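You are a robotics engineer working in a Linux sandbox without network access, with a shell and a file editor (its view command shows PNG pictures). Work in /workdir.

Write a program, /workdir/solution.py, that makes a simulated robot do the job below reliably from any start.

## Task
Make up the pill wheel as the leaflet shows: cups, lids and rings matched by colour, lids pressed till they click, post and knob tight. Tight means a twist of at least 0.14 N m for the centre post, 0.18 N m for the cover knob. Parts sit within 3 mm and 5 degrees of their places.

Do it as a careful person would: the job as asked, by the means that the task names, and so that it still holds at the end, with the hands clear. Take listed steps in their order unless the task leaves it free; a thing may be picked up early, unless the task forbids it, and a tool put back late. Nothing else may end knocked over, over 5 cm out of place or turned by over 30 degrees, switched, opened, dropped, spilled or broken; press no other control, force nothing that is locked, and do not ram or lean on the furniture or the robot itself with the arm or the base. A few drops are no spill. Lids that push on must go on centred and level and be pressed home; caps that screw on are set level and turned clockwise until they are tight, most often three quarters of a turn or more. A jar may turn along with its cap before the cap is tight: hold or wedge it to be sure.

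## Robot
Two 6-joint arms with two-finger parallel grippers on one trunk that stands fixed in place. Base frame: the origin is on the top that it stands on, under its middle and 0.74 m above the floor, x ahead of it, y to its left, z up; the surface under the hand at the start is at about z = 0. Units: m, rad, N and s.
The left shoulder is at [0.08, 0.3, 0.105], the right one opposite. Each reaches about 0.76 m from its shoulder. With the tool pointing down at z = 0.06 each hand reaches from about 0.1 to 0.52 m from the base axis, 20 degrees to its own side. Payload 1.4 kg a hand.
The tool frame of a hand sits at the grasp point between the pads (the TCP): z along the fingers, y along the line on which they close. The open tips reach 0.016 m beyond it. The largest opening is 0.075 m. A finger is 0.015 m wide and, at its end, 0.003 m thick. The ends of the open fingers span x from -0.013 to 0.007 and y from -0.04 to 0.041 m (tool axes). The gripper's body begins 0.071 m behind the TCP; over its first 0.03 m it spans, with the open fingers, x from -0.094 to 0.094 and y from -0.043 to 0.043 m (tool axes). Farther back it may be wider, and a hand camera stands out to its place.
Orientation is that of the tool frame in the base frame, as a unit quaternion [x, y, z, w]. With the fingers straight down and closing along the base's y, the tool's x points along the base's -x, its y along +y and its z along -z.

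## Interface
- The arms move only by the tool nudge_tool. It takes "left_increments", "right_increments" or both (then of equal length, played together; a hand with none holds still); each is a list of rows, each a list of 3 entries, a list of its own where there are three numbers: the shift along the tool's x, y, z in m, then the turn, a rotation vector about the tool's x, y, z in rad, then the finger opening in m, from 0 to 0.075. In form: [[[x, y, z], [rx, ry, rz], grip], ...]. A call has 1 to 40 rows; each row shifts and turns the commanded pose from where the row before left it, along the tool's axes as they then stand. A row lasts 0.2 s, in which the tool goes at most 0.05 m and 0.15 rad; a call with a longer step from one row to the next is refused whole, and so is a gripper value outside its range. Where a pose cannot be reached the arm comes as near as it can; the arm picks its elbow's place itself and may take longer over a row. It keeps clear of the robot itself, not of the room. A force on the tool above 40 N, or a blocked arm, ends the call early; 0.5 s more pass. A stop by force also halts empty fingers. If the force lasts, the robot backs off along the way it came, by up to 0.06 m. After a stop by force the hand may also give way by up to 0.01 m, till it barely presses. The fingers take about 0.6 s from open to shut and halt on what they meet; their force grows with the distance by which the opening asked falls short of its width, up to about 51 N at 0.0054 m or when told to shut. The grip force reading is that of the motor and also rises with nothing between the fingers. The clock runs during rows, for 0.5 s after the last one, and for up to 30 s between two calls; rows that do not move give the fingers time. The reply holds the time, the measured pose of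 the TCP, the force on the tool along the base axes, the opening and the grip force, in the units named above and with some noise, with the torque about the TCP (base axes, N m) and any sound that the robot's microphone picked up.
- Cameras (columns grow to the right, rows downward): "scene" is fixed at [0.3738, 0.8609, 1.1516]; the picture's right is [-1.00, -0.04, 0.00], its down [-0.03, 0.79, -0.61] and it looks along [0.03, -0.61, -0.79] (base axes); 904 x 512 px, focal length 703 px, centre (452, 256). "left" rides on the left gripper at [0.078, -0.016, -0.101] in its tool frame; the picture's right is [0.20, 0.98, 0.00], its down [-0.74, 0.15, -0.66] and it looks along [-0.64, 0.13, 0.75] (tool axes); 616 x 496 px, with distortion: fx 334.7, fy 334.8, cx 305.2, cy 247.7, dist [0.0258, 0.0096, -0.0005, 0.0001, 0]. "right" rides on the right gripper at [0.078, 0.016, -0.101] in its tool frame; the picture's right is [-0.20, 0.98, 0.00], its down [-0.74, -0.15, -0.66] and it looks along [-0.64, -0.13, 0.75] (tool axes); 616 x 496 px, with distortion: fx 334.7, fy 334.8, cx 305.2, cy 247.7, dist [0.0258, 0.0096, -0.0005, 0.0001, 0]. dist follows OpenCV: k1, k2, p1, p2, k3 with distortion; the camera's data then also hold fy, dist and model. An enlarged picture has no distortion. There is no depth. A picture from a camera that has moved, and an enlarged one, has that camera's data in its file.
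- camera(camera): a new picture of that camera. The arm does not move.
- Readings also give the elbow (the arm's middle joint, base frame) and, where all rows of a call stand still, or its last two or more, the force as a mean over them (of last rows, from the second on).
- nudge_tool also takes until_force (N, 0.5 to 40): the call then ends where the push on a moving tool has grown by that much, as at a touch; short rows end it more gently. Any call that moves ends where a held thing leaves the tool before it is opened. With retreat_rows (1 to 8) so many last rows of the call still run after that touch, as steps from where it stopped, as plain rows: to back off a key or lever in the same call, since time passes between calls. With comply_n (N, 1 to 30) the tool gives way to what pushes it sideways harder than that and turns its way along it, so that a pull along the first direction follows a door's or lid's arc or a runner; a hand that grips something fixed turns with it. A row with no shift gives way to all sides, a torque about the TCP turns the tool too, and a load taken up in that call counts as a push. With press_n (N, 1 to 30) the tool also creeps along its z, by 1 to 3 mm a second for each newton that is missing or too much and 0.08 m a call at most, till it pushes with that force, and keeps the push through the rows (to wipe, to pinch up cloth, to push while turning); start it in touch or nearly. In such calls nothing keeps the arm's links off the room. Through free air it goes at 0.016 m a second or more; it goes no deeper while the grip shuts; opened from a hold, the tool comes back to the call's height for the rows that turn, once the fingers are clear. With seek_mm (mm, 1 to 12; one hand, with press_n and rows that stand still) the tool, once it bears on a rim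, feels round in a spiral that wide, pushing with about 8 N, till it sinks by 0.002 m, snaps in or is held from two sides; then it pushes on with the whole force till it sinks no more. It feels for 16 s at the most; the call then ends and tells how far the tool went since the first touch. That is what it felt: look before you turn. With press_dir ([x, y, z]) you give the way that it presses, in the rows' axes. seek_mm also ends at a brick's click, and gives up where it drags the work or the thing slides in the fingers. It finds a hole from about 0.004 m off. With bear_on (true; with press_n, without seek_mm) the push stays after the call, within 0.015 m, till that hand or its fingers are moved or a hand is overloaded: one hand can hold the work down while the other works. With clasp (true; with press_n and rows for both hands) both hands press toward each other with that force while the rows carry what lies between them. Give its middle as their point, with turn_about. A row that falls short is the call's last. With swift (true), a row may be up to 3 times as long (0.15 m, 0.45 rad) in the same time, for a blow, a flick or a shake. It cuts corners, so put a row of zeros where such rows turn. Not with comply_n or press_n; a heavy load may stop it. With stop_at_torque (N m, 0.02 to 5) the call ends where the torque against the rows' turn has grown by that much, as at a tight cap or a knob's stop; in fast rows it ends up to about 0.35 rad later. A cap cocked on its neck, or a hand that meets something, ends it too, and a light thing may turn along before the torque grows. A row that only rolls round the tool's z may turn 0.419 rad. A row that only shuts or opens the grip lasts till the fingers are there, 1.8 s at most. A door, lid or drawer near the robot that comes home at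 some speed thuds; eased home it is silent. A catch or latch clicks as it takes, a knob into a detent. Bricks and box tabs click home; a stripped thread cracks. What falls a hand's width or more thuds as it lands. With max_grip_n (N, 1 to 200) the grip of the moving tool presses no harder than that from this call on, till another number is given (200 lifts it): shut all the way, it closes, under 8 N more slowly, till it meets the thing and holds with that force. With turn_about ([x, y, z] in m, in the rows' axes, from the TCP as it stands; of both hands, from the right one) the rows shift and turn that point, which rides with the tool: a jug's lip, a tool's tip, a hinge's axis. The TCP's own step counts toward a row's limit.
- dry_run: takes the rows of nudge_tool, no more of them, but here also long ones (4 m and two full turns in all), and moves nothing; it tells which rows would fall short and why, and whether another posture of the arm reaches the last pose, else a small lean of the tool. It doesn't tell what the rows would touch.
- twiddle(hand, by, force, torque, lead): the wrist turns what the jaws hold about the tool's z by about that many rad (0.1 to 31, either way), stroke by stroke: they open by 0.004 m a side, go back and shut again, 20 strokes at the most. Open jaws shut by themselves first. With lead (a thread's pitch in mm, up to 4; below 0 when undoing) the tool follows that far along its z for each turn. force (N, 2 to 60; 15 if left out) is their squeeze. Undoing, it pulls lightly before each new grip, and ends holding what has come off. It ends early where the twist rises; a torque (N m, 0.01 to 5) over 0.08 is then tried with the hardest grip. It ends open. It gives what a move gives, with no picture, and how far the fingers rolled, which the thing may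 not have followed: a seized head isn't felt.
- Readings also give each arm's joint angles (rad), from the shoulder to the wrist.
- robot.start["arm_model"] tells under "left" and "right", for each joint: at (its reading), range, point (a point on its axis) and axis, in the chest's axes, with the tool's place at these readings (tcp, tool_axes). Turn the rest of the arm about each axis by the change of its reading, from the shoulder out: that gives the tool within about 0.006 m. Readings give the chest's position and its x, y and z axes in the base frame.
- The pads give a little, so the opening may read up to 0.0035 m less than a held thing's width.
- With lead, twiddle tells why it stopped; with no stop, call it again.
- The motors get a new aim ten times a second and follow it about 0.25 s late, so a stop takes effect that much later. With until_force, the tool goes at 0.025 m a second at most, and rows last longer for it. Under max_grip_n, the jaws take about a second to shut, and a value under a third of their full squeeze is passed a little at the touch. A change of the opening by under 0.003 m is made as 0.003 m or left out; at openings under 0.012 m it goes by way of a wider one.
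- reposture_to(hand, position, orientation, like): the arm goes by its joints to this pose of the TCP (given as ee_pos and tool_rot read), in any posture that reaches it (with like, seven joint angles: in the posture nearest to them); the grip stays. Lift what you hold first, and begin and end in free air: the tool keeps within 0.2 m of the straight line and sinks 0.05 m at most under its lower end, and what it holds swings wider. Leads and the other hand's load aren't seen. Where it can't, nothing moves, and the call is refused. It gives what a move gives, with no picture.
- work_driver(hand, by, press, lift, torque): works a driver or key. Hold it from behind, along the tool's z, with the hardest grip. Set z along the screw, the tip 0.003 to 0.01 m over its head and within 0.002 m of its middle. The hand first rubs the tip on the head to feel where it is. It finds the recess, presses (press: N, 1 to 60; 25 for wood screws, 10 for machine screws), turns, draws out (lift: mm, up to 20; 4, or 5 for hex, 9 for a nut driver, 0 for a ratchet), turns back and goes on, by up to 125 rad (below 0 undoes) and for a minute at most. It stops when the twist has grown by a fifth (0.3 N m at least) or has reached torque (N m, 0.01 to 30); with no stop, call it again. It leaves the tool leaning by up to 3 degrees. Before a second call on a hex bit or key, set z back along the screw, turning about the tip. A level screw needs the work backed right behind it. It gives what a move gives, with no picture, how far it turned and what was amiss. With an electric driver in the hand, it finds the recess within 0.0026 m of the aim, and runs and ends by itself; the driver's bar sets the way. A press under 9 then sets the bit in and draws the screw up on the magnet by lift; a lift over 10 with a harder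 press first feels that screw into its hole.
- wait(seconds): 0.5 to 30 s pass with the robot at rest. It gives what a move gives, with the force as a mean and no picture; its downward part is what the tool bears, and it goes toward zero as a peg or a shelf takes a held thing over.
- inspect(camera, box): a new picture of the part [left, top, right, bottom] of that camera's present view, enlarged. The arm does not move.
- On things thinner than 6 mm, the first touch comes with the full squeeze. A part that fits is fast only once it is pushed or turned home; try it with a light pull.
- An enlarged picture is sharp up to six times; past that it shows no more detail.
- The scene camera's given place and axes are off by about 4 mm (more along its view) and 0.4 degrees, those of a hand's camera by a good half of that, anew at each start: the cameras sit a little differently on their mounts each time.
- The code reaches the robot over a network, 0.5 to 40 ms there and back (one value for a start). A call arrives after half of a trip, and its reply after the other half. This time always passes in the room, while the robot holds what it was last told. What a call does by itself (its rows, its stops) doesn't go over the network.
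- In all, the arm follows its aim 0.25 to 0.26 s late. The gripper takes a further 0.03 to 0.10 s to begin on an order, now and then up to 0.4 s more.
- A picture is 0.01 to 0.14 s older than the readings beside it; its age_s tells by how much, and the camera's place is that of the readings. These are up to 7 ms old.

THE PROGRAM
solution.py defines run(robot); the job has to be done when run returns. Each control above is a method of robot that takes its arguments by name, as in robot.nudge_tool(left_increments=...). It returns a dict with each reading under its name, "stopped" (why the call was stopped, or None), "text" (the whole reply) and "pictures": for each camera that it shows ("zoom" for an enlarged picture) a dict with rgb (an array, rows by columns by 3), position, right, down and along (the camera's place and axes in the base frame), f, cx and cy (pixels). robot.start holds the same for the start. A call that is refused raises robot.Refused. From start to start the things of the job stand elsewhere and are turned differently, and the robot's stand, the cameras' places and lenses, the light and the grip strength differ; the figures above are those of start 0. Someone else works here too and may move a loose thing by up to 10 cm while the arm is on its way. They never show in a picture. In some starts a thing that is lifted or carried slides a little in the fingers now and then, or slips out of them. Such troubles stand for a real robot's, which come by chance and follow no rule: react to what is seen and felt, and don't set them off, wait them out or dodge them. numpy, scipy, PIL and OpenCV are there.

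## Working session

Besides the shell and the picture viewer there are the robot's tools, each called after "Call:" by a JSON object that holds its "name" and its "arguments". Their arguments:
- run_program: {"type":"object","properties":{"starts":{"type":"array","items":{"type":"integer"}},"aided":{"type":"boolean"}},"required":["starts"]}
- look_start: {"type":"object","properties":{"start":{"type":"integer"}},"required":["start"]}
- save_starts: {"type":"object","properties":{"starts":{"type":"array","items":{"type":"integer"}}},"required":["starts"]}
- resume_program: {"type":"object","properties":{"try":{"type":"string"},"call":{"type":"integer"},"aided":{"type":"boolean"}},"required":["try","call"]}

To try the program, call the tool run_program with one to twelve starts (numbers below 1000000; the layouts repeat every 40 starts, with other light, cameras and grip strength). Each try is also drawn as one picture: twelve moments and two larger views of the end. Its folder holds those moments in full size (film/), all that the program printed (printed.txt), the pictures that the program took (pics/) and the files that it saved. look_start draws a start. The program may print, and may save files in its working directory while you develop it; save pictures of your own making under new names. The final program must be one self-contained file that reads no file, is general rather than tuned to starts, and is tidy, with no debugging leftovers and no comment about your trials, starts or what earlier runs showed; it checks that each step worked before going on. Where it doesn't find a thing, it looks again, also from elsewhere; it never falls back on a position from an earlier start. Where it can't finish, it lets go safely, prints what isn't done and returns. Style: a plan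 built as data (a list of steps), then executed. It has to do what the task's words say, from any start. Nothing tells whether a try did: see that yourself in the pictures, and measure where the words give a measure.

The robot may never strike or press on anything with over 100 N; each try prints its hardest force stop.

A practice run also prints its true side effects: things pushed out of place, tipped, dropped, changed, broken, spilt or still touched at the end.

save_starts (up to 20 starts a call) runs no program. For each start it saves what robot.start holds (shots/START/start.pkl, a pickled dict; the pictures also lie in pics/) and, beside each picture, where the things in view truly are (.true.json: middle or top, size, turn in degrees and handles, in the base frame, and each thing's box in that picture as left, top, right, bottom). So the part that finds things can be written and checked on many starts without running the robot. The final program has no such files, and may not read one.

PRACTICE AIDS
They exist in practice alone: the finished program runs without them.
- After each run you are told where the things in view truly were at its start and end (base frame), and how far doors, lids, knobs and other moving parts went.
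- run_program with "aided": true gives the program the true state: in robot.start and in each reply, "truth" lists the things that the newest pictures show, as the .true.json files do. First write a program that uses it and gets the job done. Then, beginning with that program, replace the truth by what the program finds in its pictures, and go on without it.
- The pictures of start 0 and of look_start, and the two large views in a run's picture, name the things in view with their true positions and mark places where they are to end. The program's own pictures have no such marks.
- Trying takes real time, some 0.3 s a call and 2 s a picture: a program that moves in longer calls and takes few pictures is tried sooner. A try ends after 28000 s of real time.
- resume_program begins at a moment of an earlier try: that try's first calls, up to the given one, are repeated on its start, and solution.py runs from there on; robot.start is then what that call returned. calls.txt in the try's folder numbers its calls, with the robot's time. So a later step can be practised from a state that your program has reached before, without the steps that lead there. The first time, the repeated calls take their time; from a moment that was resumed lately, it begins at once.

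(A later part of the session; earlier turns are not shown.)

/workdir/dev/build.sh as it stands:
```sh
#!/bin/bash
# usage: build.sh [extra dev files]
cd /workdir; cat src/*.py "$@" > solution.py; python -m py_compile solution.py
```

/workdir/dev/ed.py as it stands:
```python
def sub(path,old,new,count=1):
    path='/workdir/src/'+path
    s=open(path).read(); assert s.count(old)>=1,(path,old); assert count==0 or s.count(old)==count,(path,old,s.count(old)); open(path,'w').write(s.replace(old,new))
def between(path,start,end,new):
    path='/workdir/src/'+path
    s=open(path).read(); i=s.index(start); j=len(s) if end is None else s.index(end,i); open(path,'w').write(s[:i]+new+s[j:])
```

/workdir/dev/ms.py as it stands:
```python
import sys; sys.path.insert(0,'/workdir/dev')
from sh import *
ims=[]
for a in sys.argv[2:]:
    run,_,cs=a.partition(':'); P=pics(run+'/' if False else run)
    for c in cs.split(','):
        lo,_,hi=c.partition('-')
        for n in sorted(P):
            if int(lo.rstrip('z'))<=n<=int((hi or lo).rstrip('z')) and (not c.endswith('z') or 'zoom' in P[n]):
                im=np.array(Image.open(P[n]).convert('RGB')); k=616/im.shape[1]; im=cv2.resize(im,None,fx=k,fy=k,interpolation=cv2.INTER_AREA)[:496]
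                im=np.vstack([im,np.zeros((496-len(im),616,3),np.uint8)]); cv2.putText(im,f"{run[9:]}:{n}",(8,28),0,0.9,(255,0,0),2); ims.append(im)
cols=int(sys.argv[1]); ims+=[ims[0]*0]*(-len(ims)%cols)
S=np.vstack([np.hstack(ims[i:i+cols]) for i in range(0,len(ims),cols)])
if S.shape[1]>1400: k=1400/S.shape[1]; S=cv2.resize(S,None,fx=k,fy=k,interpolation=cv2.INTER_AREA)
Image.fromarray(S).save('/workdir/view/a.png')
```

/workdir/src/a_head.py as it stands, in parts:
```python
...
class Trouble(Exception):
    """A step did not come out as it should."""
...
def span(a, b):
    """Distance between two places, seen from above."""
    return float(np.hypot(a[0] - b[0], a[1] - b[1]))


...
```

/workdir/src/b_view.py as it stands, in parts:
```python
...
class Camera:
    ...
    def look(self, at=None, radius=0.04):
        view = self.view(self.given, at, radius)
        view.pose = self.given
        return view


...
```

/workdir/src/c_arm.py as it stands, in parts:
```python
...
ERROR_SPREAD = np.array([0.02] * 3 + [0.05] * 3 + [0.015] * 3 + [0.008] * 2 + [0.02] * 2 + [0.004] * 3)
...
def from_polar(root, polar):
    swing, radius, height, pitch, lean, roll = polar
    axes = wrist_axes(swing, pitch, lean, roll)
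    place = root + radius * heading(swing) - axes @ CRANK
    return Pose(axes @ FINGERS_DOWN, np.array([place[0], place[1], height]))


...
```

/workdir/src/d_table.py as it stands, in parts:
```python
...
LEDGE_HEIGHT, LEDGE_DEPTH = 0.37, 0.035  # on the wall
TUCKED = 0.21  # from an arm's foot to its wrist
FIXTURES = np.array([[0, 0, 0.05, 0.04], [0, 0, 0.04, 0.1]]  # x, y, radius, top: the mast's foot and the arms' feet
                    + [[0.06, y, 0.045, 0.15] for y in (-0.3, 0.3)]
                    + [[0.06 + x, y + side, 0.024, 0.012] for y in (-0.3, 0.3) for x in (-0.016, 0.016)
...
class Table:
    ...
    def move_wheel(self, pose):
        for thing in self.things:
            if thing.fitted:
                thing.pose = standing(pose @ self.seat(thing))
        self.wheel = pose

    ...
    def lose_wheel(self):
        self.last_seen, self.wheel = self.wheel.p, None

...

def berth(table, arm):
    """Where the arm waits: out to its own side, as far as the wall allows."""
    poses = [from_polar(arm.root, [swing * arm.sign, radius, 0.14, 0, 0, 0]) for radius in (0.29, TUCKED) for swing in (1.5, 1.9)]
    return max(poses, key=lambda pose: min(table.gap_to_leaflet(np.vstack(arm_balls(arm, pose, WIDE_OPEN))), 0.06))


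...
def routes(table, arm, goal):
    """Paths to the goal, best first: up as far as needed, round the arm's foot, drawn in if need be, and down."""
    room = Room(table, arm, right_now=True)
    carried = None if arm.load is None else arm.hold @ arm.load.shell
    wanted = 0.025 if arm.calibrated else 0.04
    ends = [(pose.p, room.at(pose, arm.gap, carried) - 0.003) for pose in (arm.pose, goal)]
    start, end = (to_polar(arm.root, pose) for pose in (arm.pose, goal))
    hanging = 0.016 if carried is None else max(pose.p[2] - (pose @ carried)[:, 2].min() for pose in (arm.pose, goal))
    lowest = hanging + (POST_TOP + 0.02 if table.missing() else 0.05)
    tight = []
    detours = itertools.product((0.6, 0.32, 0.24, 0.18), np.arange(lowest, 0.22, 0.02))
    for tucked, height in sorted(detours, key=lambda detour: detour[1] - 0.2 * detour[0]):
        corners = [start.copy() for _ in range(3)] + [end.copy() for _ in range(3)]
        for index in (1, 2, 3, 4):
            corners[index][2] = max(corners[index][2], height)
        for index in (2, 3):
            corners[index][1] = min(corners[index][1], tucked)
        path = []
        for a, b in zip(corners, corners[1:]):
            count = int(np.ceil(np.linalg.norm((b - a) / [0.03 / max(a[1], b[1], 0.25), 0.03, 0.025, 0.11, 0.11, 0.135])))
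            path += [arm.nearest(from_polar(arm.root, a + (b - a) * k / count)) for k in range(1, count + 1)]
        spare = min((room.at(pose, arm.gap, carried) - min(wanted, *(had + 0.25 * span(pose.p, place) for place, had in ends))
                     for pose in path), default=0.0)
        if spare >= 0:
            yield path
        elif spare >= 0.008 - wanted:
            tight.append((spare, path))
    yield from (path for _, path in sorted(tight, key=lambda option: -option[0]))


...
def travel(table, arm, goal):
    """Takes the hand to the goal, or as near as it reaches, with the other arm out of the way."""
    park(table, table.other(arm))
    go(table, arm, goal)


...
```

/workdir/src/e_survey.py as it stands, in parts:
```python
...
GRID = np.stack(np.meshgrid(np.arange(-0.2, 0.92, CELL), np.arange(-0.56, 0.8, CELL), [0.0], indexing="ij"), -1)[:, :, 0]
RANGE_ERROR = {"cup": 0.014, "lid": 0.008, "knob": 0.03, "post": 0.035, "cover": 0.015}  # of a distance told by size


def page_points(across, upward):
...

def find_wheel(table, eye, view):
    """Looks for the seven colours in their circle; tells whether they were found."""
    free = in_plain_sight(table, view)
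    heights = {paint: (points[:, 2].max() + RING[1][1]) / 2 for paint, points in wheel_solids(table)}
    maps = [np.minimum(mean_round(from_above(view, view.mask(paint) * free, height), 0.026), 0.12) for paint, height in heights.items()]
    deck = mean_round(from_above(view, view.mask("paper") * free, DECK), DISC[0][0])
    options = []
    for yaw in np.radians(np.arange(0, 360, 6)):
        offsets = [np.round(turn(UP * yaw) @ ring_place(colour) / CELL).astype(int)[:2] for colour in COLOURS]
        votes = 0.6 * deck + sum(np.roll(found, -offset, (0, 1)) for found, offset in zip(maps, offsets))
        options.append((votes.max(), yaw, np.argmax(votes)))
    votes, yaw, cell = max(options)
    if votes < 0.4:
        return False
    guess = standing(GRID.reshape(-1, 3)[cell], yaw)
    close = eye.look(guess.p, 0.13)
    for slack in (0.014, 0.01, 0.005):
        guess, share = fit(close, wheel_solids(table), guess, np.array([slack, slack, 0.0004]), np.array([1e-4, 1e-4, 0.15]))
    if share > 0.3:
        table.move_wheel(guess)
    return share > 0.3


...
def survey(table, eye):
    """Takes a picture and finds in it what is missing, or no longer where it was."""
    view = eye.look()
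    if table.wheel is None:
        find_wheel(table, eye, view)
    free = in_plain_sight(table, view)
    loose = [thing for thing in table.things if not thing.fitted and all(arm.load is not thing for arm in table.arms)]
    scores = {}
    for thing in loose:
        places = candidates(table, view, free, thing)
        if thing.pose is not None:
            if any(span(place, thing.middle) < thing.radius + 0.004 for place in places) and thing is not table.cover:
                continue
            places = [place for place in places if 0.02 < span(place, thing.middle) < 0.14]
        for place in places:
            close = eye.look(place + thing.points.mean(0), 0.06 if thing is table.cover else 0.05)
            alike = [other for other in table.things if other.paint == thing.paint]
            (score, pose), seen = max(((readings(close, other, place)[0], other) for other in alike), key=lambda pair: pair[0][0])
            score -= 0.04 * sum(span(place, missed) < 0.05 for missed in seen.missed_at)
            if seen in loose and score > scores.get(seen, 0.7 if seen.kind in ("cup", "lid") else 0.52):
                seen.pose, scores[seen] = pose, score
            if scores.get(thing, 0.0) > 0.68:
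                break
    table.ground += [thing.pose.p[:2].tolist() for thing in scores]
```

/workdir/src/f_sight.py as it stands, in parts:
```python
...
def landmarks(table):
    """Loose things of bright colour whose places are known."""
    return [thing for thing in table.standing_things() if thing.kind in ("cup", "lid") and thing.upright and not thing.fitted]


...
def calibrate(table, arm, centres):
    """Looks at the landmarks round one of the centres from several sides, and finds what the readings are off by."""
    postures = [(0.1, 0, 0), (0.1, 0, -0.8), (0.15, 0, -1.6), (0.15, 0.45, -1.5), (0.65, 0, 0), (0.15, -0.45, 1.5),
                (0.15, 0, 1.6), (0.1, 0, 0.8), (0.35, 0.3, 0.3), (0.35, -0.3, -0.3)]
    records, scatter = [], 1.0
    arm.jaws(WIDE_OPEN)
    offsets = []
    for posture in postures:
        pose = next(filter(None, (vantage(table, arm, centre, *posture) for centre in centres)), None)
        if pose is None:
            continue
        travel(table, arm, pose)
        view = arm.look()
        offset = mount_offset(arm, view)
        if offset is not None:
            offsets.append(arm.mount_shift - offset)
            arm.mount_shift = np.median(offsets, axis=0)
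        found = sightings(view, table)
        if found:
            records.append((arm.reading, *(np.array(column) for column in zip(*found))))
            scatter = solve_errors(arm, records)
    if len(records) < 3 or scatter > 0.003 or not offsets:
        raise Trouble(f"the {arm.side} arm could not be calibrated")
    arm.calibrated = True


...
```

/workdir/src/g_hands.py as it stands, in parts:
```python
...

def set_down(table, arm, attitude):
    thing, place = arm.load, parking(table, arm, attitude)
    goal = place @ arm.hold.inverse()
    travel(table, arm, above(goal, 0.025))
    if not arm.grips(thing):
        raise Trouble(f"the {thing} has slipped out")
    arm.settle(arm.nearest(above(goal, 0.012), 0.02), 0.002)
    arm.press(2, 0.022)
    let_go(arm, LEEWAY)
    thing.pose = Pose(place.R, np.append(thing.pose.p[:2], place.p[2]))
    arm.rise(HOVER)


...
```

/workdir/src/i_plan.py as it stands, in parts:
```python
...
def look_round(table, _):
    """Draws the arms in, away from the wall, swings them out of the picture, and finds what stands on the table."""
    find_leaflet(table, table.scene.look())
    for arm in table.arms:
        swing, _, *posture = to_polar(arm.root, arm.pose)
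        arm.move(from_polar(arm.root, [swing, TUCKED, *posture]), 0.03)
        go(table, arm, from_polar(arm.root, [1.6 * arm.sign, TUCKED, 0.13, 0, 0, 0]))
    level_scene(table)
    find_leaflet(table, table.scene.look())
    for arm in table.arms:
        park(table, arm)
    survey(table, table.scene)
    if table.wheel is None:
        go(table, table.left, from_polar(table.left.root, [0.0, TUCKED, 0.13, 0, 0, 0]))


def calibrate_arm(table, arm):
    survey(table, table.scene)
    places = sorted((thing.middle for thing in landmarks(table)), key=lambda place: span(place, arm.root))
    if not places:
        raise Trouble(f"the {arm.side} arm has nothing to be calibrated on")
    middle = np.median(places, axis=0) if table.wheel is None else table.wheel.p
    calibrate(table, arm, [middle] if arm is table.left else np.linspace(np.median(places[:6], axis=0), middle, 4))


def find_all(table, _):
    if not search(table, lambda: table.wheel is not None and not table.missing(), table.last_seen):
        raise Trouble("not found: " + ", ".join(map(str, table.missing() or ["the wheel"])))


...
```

```bash
cd /workdir && python - <<'E'
import sys
sys.path.insert(0,'dev')
from ed import *
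sub('e_survey.py','''def find_wheel(table, eye, view):
    """Looks for the seven colours in their circle; tells whether they were found."""''','''def spot_wheel(table, eye, view):
    """Looks for the seven colours in their circle; returns the wheel's pose and the share of their outlines that is seen."""''')
sub('e_survey.py','''    if votes < 0.4:
        return False
''','''    if votes < 0.4:
        return None, 0.0
''')
sub('e_survey.py','''    if share > 0.3:
        table.move_wheel(guess)
    return share > 0.3
''','''    return guess, share


def find_wheel(table, eye, view):
    pose, share = spot_wheel(table, eye, view)
    if share > 0.3:
        table.move_wheel(pose)
    return share > 0.3


def glance_at_wheel(table):
    """Takes note if the scene camera plainly sees that the wheel has been moved."""
    pose, share = spot_wheel(table, table.scene, table.scene.look())
    if table.wheel is not None and share > 0.5 and 0.02 < span(pose.p, table.wheel.p) < FARTHEST_MOVED:
        table.move_wheel(pose)
''')
sub('e_survey.py','''0.02 < span(place, thing.middle) < 0.14]''','''0.02 < span(place, thing.middle) < FARTHEST_MOVED]''')
sub('e_survey.py','''  # of a distance told by size
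''','''  # of a distance told by size
FARTHEST_MOVED = 0.14
''')
sub('f_sight.py','''    """Looks at the landmarks round one of the centres from several sides, and finds what the readings are off by."""''','''    """Looks at the landmarks round one of the centres from several sides, and returns what the readings are off by."""''')
sub('f_sight.py','''    arm.calibrated = True
''','''    return arm.errors
''')
sub('g_hands.py','''def set_down(table, arm, attitude):
''','''def set_down(table, arm, attitude):
    glance_at_wheel(table)
''')
sub('d_table.py','''def berth(table, arm):''','''def tucked(arm, swing):
    return from_polar(arm.root, [swing * arm.sign, TUCKED, 0.13, 0, 0, 0])


def berth(table, arm):''')
sub('d_table.py','''    for tucked, height in sorted(''','''    for radius, height in sorted(''')
sub('d_table.py','''min(corners[index][1], tucked)''','''min(corners[index][1], radius)''')
sub('d_table.py','''TUCKED = 0.21  # from an arm's foot to its wrist
''','''TUCKED = 0.21  # from an arm's foot to its wrist
AHEAD, ASIDE = 0.0, 1.6  # swings of an arm, toward its own side
''')
sub('i_plan.py','''from_polar(arm.root, [1.6 * arm.sign, TUCKED, 0.13, 0, 0, 0])''','''tucked(arm, ASIDE)''')
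sub('i_plan.py','''from_polar(table.left.root, [0.0, TUCKED, 0.13, 0, 0, 0])''','''tucked(table.left, AHEAD)''')
between('i_plan.py','def calibrate_arm','def find_all','''def wheel_has_stayed(table):
    """Finds the wheel anew with the scene camera, past the left arm; tells whether it stands where it did."""
    arm, before = table.left, table.wheel
    for pose in (tucked(arm, ASIDE), berth(table, arm), tucked(arm, AHEAD)):
        travel(table, arm, pose)
        if find_wheel(table, table.scene, table.scene.look()):
            if span(table.wheel.p, before.p) < 0.008:
                table.move_wheel(before)
            return table.wheel is before
    table.lose_wheel()
    return False


def calibrate_arm(table, arm):
    """The result counts only if the wheel, the chief landmark, has not been moved meanwhile."""
    survey(table, table.scene)
    places = sorted((thing.middle for thing in landmarks(table)), key=lambda place: span(place, arm.root))
    if not places:
        raise Trouble(f"the {arm.side} arm has nothing to be calibrated on")
    middle = np.median(places, axis=0) if table.wheel is None else table.wheel.p
    try:
        errors = calibrate(table, arm, [middle] if arm is table.left else np.linspace(np.median(places[:6], axis=0), middle, 4))
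    finally:
        arm.errors = np.zeros(len(ERROR_SPREAD))
        steady = table.wheel is None or wheel_has_stayed(table)
    if not steady:
        raise Trouble("the wheel has been moved")
    arm.errors, arm.calibrated = errors, True


''')
E
grep -n "find_wheel\|calibrated" src/*.py; dev/build.sh dev/aid.py dev/trace.py
```

```text
src/c_arm.py:71:        self.calibrated = False
src/d_table.py:229:    wanted = 0.025 if arm.calibrated else 0.04
src/e_survey.py:87:def find_wheel(table, eye, view):
src/e_survey.py:104:    if not find_wheel(table, scene, scene.look()):
src/e_survey.py:192:        find_wheel(table, eye, view)
src/f_sight.py:94:        unhidden = not arm.calibrated or gap_to_balls(sight, hand_balls(WIDE_OPEN, arm.sign)) > 0
src/f_sight.py:122:        raise Trouble(f"the {arm.side} arm could not be calibrated")
src/f_sight.py:129:        for roll in (0.0, 0.8, -0.8) if arm.calibrated else ():
src/f_sight.py:180:def refind_wheel(table, arm):
src/f_sight.py:182:    if not any(find_wheel(table, eye, eye.look()) for eye in (arm, table.scene)):
src/f_sight.py:189:        refind_wheel(table, arm)
src/g_hands.py:199:        found = [(worth, way, arm) for arm in table.arms if arm.calibrated for worth, way in ways_of(arm)]
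src/h_fit.py:71:        refind_wheel(table, arm)
src/i_plan.py:24:        if find_wheel(table, table.scene, table.scene.look()):
src/i_plan.py:37:        raise Trouble(f"the {arm.side} arm has nothing to be calibrated on")
src/i_plan.py:46:    arm.errors, arm.calibrated = errors, True
src/i_plan.py:80:    if table.left.calibrated and (table.wheel is None or table.missing()):
```

Call:
{"name": "run_program", "arguments": {"starts": [5028,5023,5027,5034,5031,5030], "aided": true}}

```text
start 5028: the program ran to its end; ended at 1640 s after 1205 calls; force stops 0; side effects: none; picture: runs/064_start5028/film.png
truly, at the start (base frame, m): pill wheel base middle [0.334, 0.147, 0.013], turned -88.0 degrees; red pill cup middle [0.378, 0.312, 0.014], turned -95.0 degrees; orange pill cup middle [0.298, 0.359, 0.014], turned -29.0 degrees; yellow pill cup middle [0.329, 0.439, 0.014], turned -161.0 degrees; green pill cup middle [0.254, 0.597, 0.014], turned -166.0 degrees; blue pill cup middle [0.193, 0.238, 0.014], turned -172.0 degrees; purple pill cup middle [0.433, 0.381, 0.014], turned -87.0 degrees; pink pill cup middle [0.418, 0.468, 0.014], turned 128.0 degrees; clear cover middle [0.571, 0.278, 0.029], turned 166.0 degrees; red cup lid middle [0.361, -0.186, 0.006], turned -77.0 degrees; orange cup lid middle [0.406, -0.116, 0.006], turned 7.0 degrees; yellow cup lid middle [0.282, -0.012, 0.006], turned -110.0 degrees; green cup lid middle [0.404, -0.326, 0.006], turned -55.0 degrees; blue cup lid middle [0.301, -0.28, 0.006], turned -35.0 degrees; purple cup lid middle [0.203, -0.008, 0.006], turned -63.0 degrees; pink cup lid middle [0.299, -0.081, 0.006], turned -71.0 degrees
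truly, at the end (base frame, m): pill wheel base middle [0.335, 0.144, 0.013], turned -92.0 degrees; red pill cup middle [0.277, 0.146, 0.028], turned -106.0 degrees; orange pill cup middle [0.301, 0.191, 0.028], turned -90.0 degrees; yellow pill cup middle [0.35, 0.201, 0.028], turned 160.0 degrees; green pill cup middle [0.388, 0.168, 0.028], turned 124.0 degrees; blue pill cup middle [0.387, 0.117, 0.028], turned 148.0 degrees; pink pill cup middle [0.298, 0.1, 0.028], turned 67.0 degrees; clear cover middle [0.335, 0.144, 0.045], turned 99.0 degrees; red cup lid middle [0.277, 0.146, 0.042], turned -68.0 degrees; orange cup lid middle [0.301, 0.191, 0.042], turned 37.0 degrees; yellow cup lid middle [0.35, 0.201, 0.042], turned -80.0 degrees; green cup lid middle [0.388, 0.168, 0.042], turned 54.0 degrees; blue cup lid middle [0.387, 0.117, 0.042], turned 45.0 degrees; purple cup lid middle [0.346, 0.087, 0.042], turned -33.0 degrees; pink cup lid middle [0.298, 0.1, 0.042], turned -81.0 degrees; centre post middle [0.335, 0.144, 0.048], turned 49.0 degrees
The pill wheel is made up.
cpu 231 calls 1205 time 1639.9

start 5023: the program ran to its end; ended at 1664 s after 1388 calls; force stops 0; side effects: none; picture: runs/064_start5023/film.png
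truly, at the start (base frame, m): pill wheel base middle [0.344, 0.129, 0.013], turned -132.0 degrees; red pill cup middle [0.542, 0.122, 0.014], turned 61.0 degrees; orange pill cup middle [0.487, 0.218, 0.014], turned 89.0 degrees; yellow pill cup middle [0.668, 0.344, 0.014], turned -75.0 degrees; green pill cup middle [0.678, 0.444, 0.014], turned 34.0 degrees; blue pill cup middle [0.402, 0.343, 0.014], turned 58.0 degrees; purple pill cup middle [0.554, 0.312, 0.014], turned -69.0 degrees; pink pill cup middle [0.36, 0.399, 0.014], turned -11.0 degrees; clear cover middle [0.746, 0.156, 0.029], turned -94.0 degrees; red cup lid middle [0.144, -0.057, 0.006], turned 152.0 degrees; orange cup lid middle [0.214, -0.076, 0.006], turned -105.0 degrees; yellow cup lid middle [0.199, 0.007, 0.006], turned -137.0 degrees; green cup lid middle [0.205, -0.213, 0.006], turned 91.0 degrees; blue cup lid middle [0.1, -0.172, 0.006], turned -14.0 degrees; purple cup lid middle [0.142, 0.072, 0.006], turned 167.0 degrees; pink cup lid middle [0.295, -0.042, 0.006], turned -40.0 degrees
truly, at the end (base frame, m): pill wheel base middle [0.333, 0.181, 0.013], turned -130.0 degrees; red pill cup middle [0.288, 0.218, 0.028], turned 172.0 degrees; orange pill cup middle [0.334, 0.239, 0.028], turned 92.0 degrees; yellow pill cup middle [0.379, 0.215, 0.028], turned -109.0 degrees; green pill cup middle [0.388, 0.166, 0.028], turned -5.0 degrees; blue pill cup middle [0.356, 0.128, 0.028], turned 20.0 degrees; purple pill cup middle [0.306, 0.129, 0.028], turned 3.0 degrees; pink pill cup middle [0.276, 0.17, 0.028], turned -88.0 degrees; clear cover middle [0.332, 0.18, 0.045], turned -51.0 degrees; red cup lid middle [0.288, 0.218, 0.042], turned -167.0 degrees; orange cup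 lid middle [0.334, 0.239, 0.042], turned -43.0 degrees; yellow cup lid middle [0.379, 0.215, 0.042], turned -86.0 degrees; green cup lid middle [0.388, 0.166, 0.042], turned -177.0 degrees; blue cup lid middle [0.356, 0.128, 0.042], turned -70.0 degrees; purple cup lid middle [0.306, 0.129, 0.042], turned -151.0 degrees; pink cup lid middle [0.276, 0.17, 0.042], turned -87.0 degrees
[ 207  270.6s]    MOVED pill wheel base [0.342, 0.135, 0.013] [0.329, 0.185, 0.013]
set the yellow lid on: the yellow lid does not go into its place
The pill wheel is made up.
cpu 135 calls 1388 time 1663.8

start 5027: the program ran to its end; ended at 1462 s after 1167 calls; force stops 0; side effects: none; picture: runs/064_start5027/film.png
truly, at the start (base frame, m): pill wheel base middle [0.333, 0.143, 0.013], turned -91.0 degrees; red pill cup middle [0.387, 0.321, 0.014], turned -77.0 degrees; orange pill cup middle [0.319, 0.4, 0.014], turned -24.0 degrees; yellow pill cup middle [0.396, 0.498, 0.014], turned 142.0 degrees; green pill cup middle [0.337, 0.57, 0.014], turned -164.0 degrees; blue pill cup middle [0.321, 0.309, 0.014], turned 111.0 degrees; purple pill cup middle [0.429, 0.399, 0.014], turned -13.0 degrees; pink pill cup middle [0.204, 0.429, 0.014], turned 64.0 degrees; clear cover middle [0.568, 0.464, 0.029], turned -79.0 degrees; red cup lid middle [0.343, -0.188, 0.006], turned 57.0 degrees; orange cup lid middle [0.387, -0.087, 0.006], turned -159.0 degrees; yellow cup lid middle [0.188, 0.053, 0.006], turned -78.0 degrees; green cup lid middle [0.439, -0.258, 0.006], turned -81.0 degrees; blue cup lid middle [0.233, -0.202, 0.006], turned 6.0 degrees; purple cup lid middle [0.324, -0.095, 0.006], turned -69.0 degrees; pink cup lid middle [0.262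, -0.018, 0.006], turned 42.0 degrees
truly, at the end (base frame, m): pill wheel base middle [0.33, 0.143, 0.013], turned -89.0 degrees; red pill cup middle [0.273, 0.143, 0.028], turned -150.0 degrees; orange pill cup middle [0.294, 0.188, 0.028], turned -80.0 degrees; yellow pill cup middle [0.343, 0.199, 0.028], turned 93.0 degrees; green pill cup middle [0.383, 0.169, 0.028], turned 140.0 degrees; blue pill cup middle [0.383, 0.119, 0.028], turned 83.0 degrees; purple pill cup middle [0.344, 0.086, 0.028], turned -62.0 degrees; pink pill cup middle [0.295, 0.097, 0.028], turned -15.0 degrees; clear cover middle [0.329, 0.143, 0.045], turned 167.0 degrees; red cup lid middle [0.273, 0.143, 0.042], turned 147.0 degrees; orange cup lid middle [0.294, 0.188, 0.042], turned -86.0 degrees; yellow cup lid middle [0.343, 0.199, 0.042], turned -36.0 degrees; green cup lid middle [0.383, 0.169, 0.042], turned 9.0 degrees; blue cup lid middle [0.383, 0.119, 0.042], turned 77.0 degrees; purple cup lid middle [0.344, 0.086, 0.042], turned -137.0 degrees; pink cup lid middle [0.295, 0.097, 0.042], turned 64.0 degrees
The pill wheel is made up.
cpu 92 calls 1167 time 1462.2

start 5034: the program ran to its end; ended at 1660 s after 1346 calls; force stops 0; side effects: none; picture: runs/064_start5034/film.png
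truly, at the start (base frame, m): pill wheel base middle [0.267, 0.142, 0.013], turned 177.0 degrees; red pill cup middle [0.468, 0.311, 0.014], turned 109.0 degrees; orange pill cup middle [0.179, 0.334, 0.014], turned -178.0 degrees; yellow pill cup middle [0.474, 0.478, 0.014], turned 142.0 degrees; green pill cup middle [0.388, 0.567, 0.014], turned -57.0 degrees; blue pill cup middle [0.302, 0.323, 0.014], turned 176.0 degrees; purple pill cup middle [0.283, 0.384, 0.014], turned -153.0 degrees; pink pill cup middle [0.346, 0.384, 0.014], turned 2.0 degrees; clear cover middle [0.655, 0.354, 0.029], turned -103.0 degrees; red cup lid middle [0.405, -0.103, 0.006], turned -120.0 degrees; orange cup lid middle [0.363, -0.168, 0.006], turned -140.0 degrees; yellow cup lid middle [0.339, -0.077, 0.006], turned 142.0 degrees; green cup lid middle [0.46, -0.268, 0.006], turned -34.0 degrees; pink cup lid middle [0.482, 0.013, 0.006], turned 103.0 degrees; centre post middle [0.449, 0.094, 0.013], turned -88.0 degrees; cover knob middle [0.487, -0.048, 0.009], turned -147.0 degrees
truly, at the end (base frame, m): pill wheel base middle [0.274, 0.144, 0.013], turned 173.0 degrees; red pill cup middle [0.28, 0.201, 0.028], turned 80.0 degrees; orange pill cup middle [0.323, 0.174, 0.028], turned 115.0 degrees; yellow pill cup middle [0.329, 0.124, 0.028], turned 62.0 degrees; green pill cup middle [0.293, 0.089, 0.028], turned -137.0 degrees; purple pill cup middle [0.216, 0.137, 0.028], turned 125.0 degrees; pink pill cup middle [0.233, 0.184, 0.028], turned 12.0 degrees; clear cover middle [0.274, 0.143, 0.045], turned -173.0 degrees; red cup lid middle [0.28, 0.201, 0.042], turned -69.0 degrees; orange cup lid middle [0.323, 0.174, 0.042], turned -61.0 degrees; yellow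 cup lid middle [0.329, 0.124, 0.042], turned 131.0 degrees; green cup lid middle [0.293, 0.089, 0.042], turned 25.0 degrees; blue cup lid middle [0.243, 0.094, 0.042], turned -171.0 degrees; purple cup lid middle [0.216, 0.137, 0.042], turned 64.0 degrees; pink cup lid middle [0.233, 0.184, 0.042], turned 3.0 degrees; centre post middle [0.274, 0.144, 0.048], turned -20.0 degrees
set the yellow lid on: the fingers missed the yellow lid
set the blue lid on: the blue lid has to be taken another way
set the blue lid on: the blue lid has to be taken another way
The pill wheel is made up.
cpu 151 calls 1346 time 1659.9

start 5031: the program ran to its end; ended at 1761 s after 1525 calls; force stops 0; side effects: none; picture: runs/064_start5031/film.png
truly, at the start (base frame, m): pill wheel base middle [0.43, 0.146, 0.013], turned -141.0 degrees; red pill cup middle [0.603, 0.189, 0.014], turned 111.0 degrees; orange pill cup middle [0.354, 0.306, 0.014], turned 128.0 degrees; yellow pill cup middle [0.674, 0.366, 0.014], turned -71.0 degrees; green pill cup middle [0.488, 0.464, 0.014], turned 114.0 degrees; blue pill cup middle [0.474, 0.324, 0.014], turned -142.0 degrees; purple pill cup middle [0.573, 0.247, 0.014], turned 29.0 degrees; pink pill cup middle [0.564, 0.347, 0.014], turned 90.0 degrees; clear cover middle [0.786, 0.137, 0.029], turned -47.0 degrees; red cup lid middle [0.098, 0.05, 0.006], turned 128.0 degrees; orange cup lid middle [0.274, -0.099, 0.006], turned 54.0 degrees; yellow cup lid middle [0.258, 0.193, 0.006], turned 148.0 degrees; green cup lid middle [0.218, -0.171, 0.006], turned -156.0 degrees; blue cup lid middle [0.157, -0.2, 0.006], turned 79.0 degrees; purple cup lid middle [0.214, 0.078, 0.006], turned -78.0 degrees;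 pink cup lid middle [0.371, -0.121, 0.006], turned 153.0 degrees
truly, at the end (base frame, m): pill wheel base middle [0.441, 0.144, 0.013], turned -158.0 degrees; red pill cup middle [0.419, 0.198, 0.028], turned 144.0 degrees; orange pill cup middle [0.469, 0.194, 0.028], turned 101.0 degrees; yellow pill cup middle [0.498, 0.153, 0.028], turned -37.0 degrees; green pill cup middle [0.484, 0.105, 0.028], turned 86.0 degrees; blue pill cup middle [0.438, 0.086, 0.028], turned 151.0 degrees; purple pill cup middle [0.394, 0.11, 0.028], turned 1.0 degrees; pink pill cup middle [0.385, 0.16, 0.028], turned -47.0 degrees; clear cover middle [0.441, 0.144, 0.045], turned -62.0 degrees; red cup lid middle [0.419, 0.198, 0.042], turned 163.0 degrees; orange cup lid middle [0.469, 0.194, 0.042], turned 57.0 degrees; yellow cup lid middle [0.498, 0.153, 0.042], turned -140.0 degrees; green cup lid middle [0.484, 0.105, 0.042], turned -123.0 degrees; blue cup lid middle [0.438, 0.086, 0.042], turned -129.0 degrees; purple cup lid middle [0.394, 0.11, 0.042], turned -55.0 degrees; pink cup lid middle [0.385, 0.16, 0.042], turned 135.0 degrees
set the post on: the post has slid in the fingers
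The pill wheel is made up.
cpu 157 calls 1525 time 1761.1

start 5030: the program ran to its end; ended at 1457 s after 1252 calls; force stops 0; side effects: none; picture: runs/064_start5030/film.png
truly, at the start (base frame, m): pill wheel base middle [0.303, 0.326, 0.013], turned -90.0 degrees; red pill cup middle [0.273, 0.512, 0.014], turned 15.0 degrees; orange pill cup middle [0.099, 0.531, 0.014], turned 122.0 degrees; yellow pill cup middle [0.325, 0.691, 0.014], turned -71.0 degrees; green pill cup middle [0.14, 0.662, 0.014], turned -141.0 degrees; blue pill cup middle [0.143, 0.361, 0.014], turned 162.0 degrees; purple pill cup middle [0.363, 0.518, 0.014], turned -104.0 degrees; pink pill cup middle [0.192, 0.522, 0.014], turned -35.0 degrees; clear cover middle [0.563, 0.522, 0.029], turned 149.0 degrees; red cup lid middle [0.212, -0.045, 0.006], turned 56.0 degrees; orange cup lid middle [0.441, 0.102, 0.006], turned 162.0 degrees; yellow cup lid middle [0.259, 0.169, 0.006], turned -124.0 degrees; purple cup lid middle [0.08, 0.113, 0.006], turned -116.0 degrees; pink cup lid middle [0.36, 0.102, 0.006], turned -71.0 degrees; centre post middle [0.456, 0.204, 0.013], turned 126.0 degrees; cover knob middle [0.448, 0.034, 0.009], turned -34.0 degrees
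truly, at the end (base frame, m): pill wheel base middle [0.305, 0.326, 0.013], turned -92.0 degrees; red pill cup middle [0.247, 0.329, 0.028], turned -104.0 degrees; orange pill cup middle [0.271, 0.373, 0.028], turned 62.0 degrees; yellow pill cup middle [0.32, 0.382, 0.028], turned -151.0 degrees; green pill cup middle [0.358, 0.35, 0.028], turned 145.0 degrees; blue pill cup middle [0.356, 0.299, 0.028], turned 83.0 degrees; pink pill cup middle [0.267, 0.282, 0.028], turned -121.0 degrees; clear cover middle [0.305, 0.326, 0.045], turned 81.0 degrees; red cup lid middle [0.247, 0.329, 0.042], turned 107.0 degrees; orange cup lid middle [0.271, 0.373, 0.042], turned -148.0 degrees; yellow cup lid middle [0.32, 0.382, 0.042], turned -84.0 degrees; green cup lid middle [0.358, 0.35, 0.042], turned 28.0 degrees; blue cup lid middle [0.356, 0.299, 0.042], turned 105.0 degrees; purple cup lid middle [0.316, 0.269, 0.042], turned -57.0 degrees; pink cup lid middle [0.267, 0.282, 0.042], turned -61.0 degrees; centre post middle [0.305, 0.326, 0.048], turned 87.0 degrees
calibrate the right arm: the right arm could not be calibrated
[ 673  763.1s]    MOVED purple cup lid [0.08, 0.113, 0.006] [0.139, 0.097, 0.006] -116.0 -115.0 0
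set the purple lid on: the purple lid is not where it was
The pill wheel is made up.
cpu 169 calls 1252 time 1456.9
```

```bash
cd /workdir && grep -n "yellow lid" runs/064_start5023/trace.txt | cut -c1-170 | head -40; echo; grep -n "touch.* lid" runs/064_start5023/trace.txt | grep -v yellow | cut -c1-150; echo; grep -n -B6 -A2 "missed the\|another way" runs/064_start5034/trace.txt | cut -c1-230; echo; sed -n '/calibrate right/,/missing/p' runs/064_start5030/trace.txt | cut -c1-200 | head -50
```

```text
13:       yellow lid: off [-0.47 10.87 -0.42] tilt 0/0
175:[ 694  833.9s] place yellow lid
176:[ 696  833.9s]  take left yellow lid (-1.1144 0.0000 0.0000 0.0000)
177:[ 699  837.4s]     -> pin yellow lid shift [-2.04 -0.91  1.07] share 1.00 hollow 0.98
179:[ 707  846.0s]    -> yellow lid: off [ -1.52  10.95 -14.35] tilt 0/0 open 0.035 seen [-0.05 -0.01 -0.09]
180:[ 707  846.0s]  set_on yellow lid
181:[ 718  855.7s]     -> touch yellow lid [0.6 0. ] at [1.1  0.09 5.23]
182:[ 727  863.3s]     -> touch yellow lid [1.8 0. ] at [ 1.28 -0.54  5.13]
183:[ 742  876.4s]     -> touch yellow lid [-0.6  0. ] at [ 0.43 -0.16  5.19]
184:[ 753  885.9s]     -> touch yellow lid [0.6 1.2] at [1.35 0.43 4.96]
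185:[ 763  894.3s]     -> touch yellow lid [ 0.6 -1.2] at [ 0.76 -0.86  5.  ]
186:[ 777  906.5s]     -> touch yellow lid [0.6 0. ] at [ 0.69 -0.22  5.05]
187:[ 792  919.6s]     -> touch yellow lid [3. 0.] at [2.39 0.01 4.68]
188:[ 806  931.7s]     -> touch yellow lid [-1.8  0. ] at [-2.94 -0.55  6.74]
190:set the yellow lid on: the yellow lid does not go into its place
193:[ 823  950.9s] place yellow lid
194:[ 825  950.9s]  take left yellow lid (-1.1050 0.0000 0.0000 0.0000)
195:[ 828  953.4s]     -> pin yellow lid shift [-0.94  0.45  0.9 ] share 1.00 hollow 0.97
197:[ 838  964.2s]    -> yellow lid: off [ -1.31   9.66 -14.6 ] tilt 0/0 open 0.0348 seen [ 0.01 -0.01 -0.16]
198:[ 838  964.2s]  set_on yellow lid
199:[ 849  974.0s]     -> touch yellow lid [0.6 0. ] at [1.63 0.56 5.15]
200:[ 863  986.3s]     -> touch yellow lid [1.8 0. ] at [ 1.68 -0.62  4.92]
201:[ 873  994.8s]     -> touch yellow lid [-0.6  0. ] at [ 0.88 -0.43  5.59]
202:[ 884 1004.1s]     -> touch yellow lid [0.6 1.2] at [0.46 0.96 9.48]
203:[ 898 1016.3s]     -> touch yellow lid [ 0.6 -1.2] at [ 1.66 -0.77  4.91]
204:[ 912 1028.5s]     -> touch yellow lid [0.6 0. ] at [-0.06 -0.65  3.84]
206:[ 917 1032.0s] press_home yellow lid
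207:[ 917 1032.0s]  place yellow lid

168:[ 676  817.4s]     -> touch purple lid [0.6 0. ] at [ 0.64 -0.54  2.82]
217:[ 955 1070.6s]     -> touch red lid [0.6 0. ] at [ 1.09 -0.9   2.21]
230:[1002 1116.7s]     -> touch orange lid [0.6 0. ] at [0.97 0.37 2.71]
243:[1046 1158.5s]     -> touch pink lid [0.6 0. ] at [ 1.34 -0.22  2.28]
256:[1089 1204.5s]     -> touch blue lid [0.6 0. ] at [0.46 0.47 1.52]
274:[1157 1293.9s]     -> touch green lid [0.6 0. ] at [ 1.42 -0.2   1.62]

147-[ 646  735.9s]    -> press 16 moved [0.54 0.35 8.85] F [-0.6, -0.7, 15.0] yaw -40
148-[ 651  739.5s]    -> height 0.7 truth [[0.036, 0.047], 0]
149-[ 651  739.5s] place yellow lid
150-[ 654  739.5s]  take left yellow lid (-0.3981 0.0000 0.0000 0.0000)
151-[ 657  744.7s]     -> pin yellow lid shift [  9.23 -12.6   -1.17] share 0.89 hollow 0.97
152-[ 666  753.5s]     -> lower gap 10 res 0.04 [[2,0,0],[1,0,0],[-4,0,-7],[2,0,1],[2,2,6],[-2,-1,-1],[0,0,-2],[-2,-1,-3],[0,0,0]]
153:set the yellow lid on: the fingers missed the yellow lid
154-[ 667  757.9s] recover
155-[ 670  762.3s]  find_all None
--
168-[ 715  799.5s]     heard: snap
169-[ 715  799.5s]    -> press 16 moved [0.48 0.6  8.5 ] F [0.8, 1.7, 13.8] yaw -30
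170-[ 720  803.1s]    -> height 1.4 truth [[0.036, 0.047], 0]
171-[ 720  803.1s] place blue lid
172-[ 723  803.1s]  take left blue lid (0.7658 0.0000 0.0000 0.0000)
173-[ 726  808.7s]     -> pin blue lid shift [ 12.44 -23.85  -2.94] share 1.00 hollow 1.01
174:set the blue lid on: the blue lid has to be taken another way
175-[ 726  808.7s] recover
176-[ 727  810.1s] place blue lid
177-[ 731  810.1s]  take left blue lid (3.2081 0.0000 0.0000 0.0000)
178-[ 734  818.1s]     -> pin blue lid shift [ 11.75 -17.    -0.78] share 1.00 hollow 1.00
179:set the blue lid on: the blue lid has to be taken another way
180-[ 734  818.1s] recover
181-[ 735  819.5s] place blue lid

[ 111  108.4s] calibrate right [[0.18 0.44 0.01]
 [0.22 0.4  0.01]
 [0.27 0.37 0.  ]
 [0.31 0.33 0.  ]]
[ 119  144.3s]    -> scatter 0.07 9
calibrate the right arm: the right arm could not be calibrated
[ 126  157.2s] recover
[ 126  157.2s]  find_all None
[ 126  157.2s]   search [0.35 0.15 0.  ]
[ 172  185.8s]    -> missing []
[ 174  185.8s] calibrate right [[0.3  0.07 0.01]
 [0.31 0.15 0.01]
 [0.31 0.24 0.  ]
 [0.31 0.33 0.  ]]
[ 181  203.4s]    -> scatter 0.39 5
[ 185  205.8s]    -> scatter 0.50 4
[ 189  208.1s]    -> scatter 0.46 5
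[ 193  210.4s]    -> scatter 0.48 4
[ 197  214.2s]    -> scatter 0.39 12
[ 201  218.1s]    -> scatter 0.41 12
[ 205  220.7s]    -> scatter 0.45 12
[ 209  223.0s]    -> scatter 0.49 12
[ 213  225.3s]    -> scatter 0.49 12
[ 217  228.9s]    -> scatter 0.46 12
[ 217  228.9s]   -> [ 23.33  -7.16  12.79  17.49 -49.49  15.05  21.15   5.15   7.07 -17.46   7.83   1.45   8.74  -1.99  -5.41   0.28] [ 0.77 -0.81  2.27]
[ 223  238.2s] find_all None
[ 223  238.2s]  search [0.35 0.15 0.  ]
[ 225  238.2s]   -> missing []
```

```bash
cd /workdir && sed -n 1,75p runs/064_start5034/trace.txt | cut -c1-200; grep -n "pin " runs/064_start5034/trace.txt | cut -c1-120; python dev/ms.py 3 064_start5023:711-718,805,806
```

```text
[   0    0.0s] look_round None
[  40   51.4s]   -> wheel None ([0.267, 0.142, 0.013], 87.0) leaflet (array([567.4 , -31.25,   0.  ]), -179)
       post: None truth [0.449, 0.094, 0.013]
       red cup: off [-1.33  3.66  1.01] tilt 0/0
       orange cup: None truth [0.179, 0.334, 0.014]
       yellow cup: off [-0.25  2.09  1.15] tilt 0/0
       green cup: off [ 2.89 -1.42 -1.05] tilt 0/0
       blue cup: None truth [0.302, 0.323, 0.014]
       purple cup: off [ 3.75 -2.26 -3.01] tilt 0/0
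       pink cup: off [-1.04  3.52  1.02] tilt 0/0
       red lid: None truth [0.405, -0.103, 0.006]
       orange lid: off [-179.75  500.02   -2.31] tilt 0/0
       yellow lid: None truth [0.339, -0.077, 0.006]
       green lid: None truth [0.46, -0.268, 0.006]
       blue lid: off [-2.04 19.78  1.75] tilt 0/0
       purple lid: None truth None
       pink lid: None truth [0.482, 0.013, 0.006]
       cover: off [ 8.61 -5.54 -3.06] tilt 0/0
       knob: None truth [0.487, -0.048, 0.009]
[  62   51.4s] calibrate left [array([0.35, 0.32, 0.01])]
[  67   70.8s]    -> scatter 0.51 5
[  71   74.2s]    -> scatter 1.00 4
[  75   76.5s]    -> scatter 1.10 2
[  79   79.1s]    -> scatter 1.07 2
[  84   88.7s]    -> scatter 0.89 3
[  88   91.4s]    -> scatter 0.88 4
[  92   93.7s]    -> scatter 0.74 5
[  96   96.0s]    -> scatter 0.82 4
[ 100   99.8s]    -> scatter 0.85 4
[ 100   99.8s]   -> [13.99 -6.67 11.   31.83 24.77 82.75 11.49 -3.21 -4.06  7.69  0.16  3.2  16.7   0.78 -7.69 -0.04] [-0.01  1.58  2.2 ]
[ 115   99.8s] calibrate right [[ 0.35 -0.11  0.01]
 [ 0.36  0.03  0.01]
 [ 0.36  0.16  0.01]
 [ 0.36  0.3   0.01]]
[ 122  118.3s]    -> scatter 0.86 2
[ 126  120.6s]    -> scatter 1.42 2
[ 130  122.8s]    -> scatter 1.53 3
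[ 134  125.5s]    -> scatter 1.25 5
[ 138  129.7s]    -> scatter 1.47 3
[ 142  134.0s]    -> scatter 1.36 4
[ 146  136.7s]    -> scatter 1.47 4
[ 150  139.0s]    -> scatter 1.42 2
[ 154  141.3s]    -> scatter 1.42 1
[ 158  144.9s]    -> scatter 1.42 3
[ 158  144.9s]   -> [-16.49   7.18  -4.05  -3.47 -17.65 -20.56  -4.82  18.    -1.11 -11.31  -2.27  -9.53  17.48   0.11  -6.01   0.35] [ 0.36  2.48 -0.32]
[ 158  144.9s] find_all None
[ 158  144.9s]  search [0.35 0.15 0.  ]
[ 208  186.2s]   -> missing []
[ 208  186.2s] place post
[ 210  186.2s]  examine post
[ 214  191.5s]    -> post: off [ 5.64  4.4  -0.48] tilt 90/90 -87.2268842851898 -88.0
[ 217  202.5s]  take right post (1.6192 0.7800 0.0000 0.0000)
[ 220  211.2s]     -> pin post shift [-2.48  5.06 -1.27] share 0.70 hollow 0.55
[ 225  216.6s]     -> lower gap 10 res 0.33 [[2,0,1],[-1,0,0],[1,-1,0],[0,1,1],[-1,1,0]]
[ 229  220.9s]    -> post: off [  6.57  11.43 -25.75] tilt 90/90 open 0.025 seen [-0.93  0.36  1.26]
[ 229  220.9s]  set_down right P[0. 0. 0.]t0
[ 240  238.2s]  examine post
[ 246  251.9s]    -> post: off [ 7.54 -1.46  0.14] tilt 0/0 0.0 -37.0
[ 247  251.9s]  take left post (-0.9701 0.0000 0.0000 0.0000)
[ 250  259.1s]     -> pin post shift [ 0.01 -0.19 -0.71] share 0.63 hollow 0.60
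[ 254  263.2s]     -> lower gap 10 res 0.29 [[0,1,0],[0,0,-3],[0,0,0],[0,0,1]]
[ 257  266.7s]    -> post: off [  8.55   0.35 -17.57] tilt 0/0 open 0.025 seen False
[ 257  266.7s]  set_on post
[ 270  277.0s]     -> touch post [0.  4.5] at [-0.52  4.72 13.7 ]
[ 283  289.0s]     -> touch post [0.6 0. ] at [-0.   -0.11  5.12]
[ 288  292.7s]    -> height 4.7 truth [[0.019, 0.087], 0]
[ 288  292.7s] screw_tight post
[ 296  304.6s]    -> lower gap 7 res 0.31 [[0,0,-1],[0,0,0],[0,0,1],[0,1,0],[0,0,-1]]
[ 301  319.9s]    -> stroke z 53.5 -> 51.7 off 1.0 wheel 88.5 0.06 [-4.2, 2.2, 11.6] 0.025 False
[ 309  345.3s]    -> stroke z 55.0 -> 53.1 off 1.8 wheel 87.9 0.09 [-1.9, -0.1, 9.8] 0.0246 False
[ 316  368.1s]    -> stroke z 54.5 -> 52.8 off 1.4 wheel 87.8 0.08 [-1.2, -3.0, 12.2] 0.025 False
[ 323  388.7s]    -> stroke z 54.3 -> 52.5 off 0.4 wheel 87.7 0.1 [0.4, -0.5, 10.9] 0.025 False
[ 332  411.8s]    -> stroke z 54.7 -> 52.9 off 1.5 wheel 87.8 0.08 [-2.0, -0.1, 11.2] 0.0246 False
[ 339  434.2s]    -> stroke z 54.9 -> 52.8 off 1.6 wheel 87.8 0.08 [-2.0, 1.4, 12.5] 0.025 False
[ 347  453.4s]    stopped: stopped in row 22 (left hand): the torque grew by the amount asked; the commanded pose is now the measured one
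53:[ 220  211.2s]     -> pin post shift [-2.48  5.06 -1.27] share 0.70 hollow 0.55
60:[ 250  259.1s]     -> pin post shift [ 0.01 -0.19 -0.71] share 0.63 hollow 0.60
82:[ 366  473.6s]     -> pin orange cup shift [-2.25  5.37 -0.74] share 1.00 hollow 0.40
90:[ 402  504.6s]     -> pin purple cup shift [-2.84  3.9  -0.52] share 0.95 hollow 0.35
98:[ 436  535.6s]     -> pin blue cup shift [-1.88  1.63 -0.36] share 0.95 hollow 0.31
106:[ 467  564.6s]     -> pin pink cup shift [ 0.36 -1.73 -1.14] share 1.00 hollow 0.38
114:[ 503  597.7s]     -> pin red cup shift [ 3.08 -0.58 -1.17] share 1.00 hollow 0.37
122:[ 538  630.5s]     -> pin green cup shift [-8.17  9.19  2.13] share 1.00 hollow 0.41
130:[ 576  669.5s]     -> pin yellow cup shift [0.54 5.01 0.34] share 1.00 hollow 0.39
138:[ 607  698.4s]     -> pin purple lid shift [-2.35 -1.9  -1.11] share 1.00 hollow 1.01
151:[ 657  744.7s]     -> pin yellow lid shift [  9.23 -12.6   -1.17] share 0.89 hollow 0.97
160:[ 680  766.4s]     -> pin yellow lid shift [ 9.49 -6.58 -0.07] share 0.97 hollow 0.98
173:[ 726  808.7s]     -> pin blue lid shift [ 12.44 -23.85  -2.94] share 1.00 hollow 1.01
178:[ 734  818.1s]     -> pin blue lid shift [ 11.75 -17.    -0.78] share 1.00 hollow 1.00
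183:[ 745  838.2s]     -> pin blue lid shift [-2.38  1.17 -1.22] share 1.00 hollow 0.98
188:[ 769  873.8s]     -> pin blue lid shift [  9.69 -16.56  -1.3 ] share 1.00 hollow 0.97
201:[ 813  914.0s]     -> pin pink lid shift [ 8.03 -0.58  0.05] share 0.98 hollow 0.96
214:[ 858  965.4s]     -> pin red lid shift [-10.71   8.53  -1.68] share 1.00 hollow 0.99
219:[ 884 1004.5s]     -> pin red lid shift [  6.53 -13.81  -1.25] share 1.00 hollow 1.01
232:[ 931 1055.2s]     -> pin orange lid shift [-3.14  5.94 -0.5 ] share 1.00 hollow 0.97
237:[ 955 1091.8s]     -> pin orange lid shift [  8.98 -15.32  -1.18] share 0.98 hollow 0.98
250:[1001 1140.5s]     -> pin green lid shift [-2.1  -3.15 -1.41] share 1.00 hollow 1.00
255:[1027 1180.7s]     -> pin green lid shift [  7.34 -14.94  -1.51] share 1.00 hollow 0.98
268:[1074 1226.3s]     -> pin cover shift [-4.93 15.91  4.02] share 0.84 hollow 0.97
273:[1101 1252.7s]     -> pin cover shift [-0.53  0.18  0.18] share 0.71 hollow 0.94
281:[1135 1296.1s]     -> pin knob shift [-7.07  8.8  -0.89] share 0.70 hollow 1.02
286:[1160 1333.2s]     -> pin knob shift [  5.28 -11.49  -0.26] share 0.89 hollow 0.84
```

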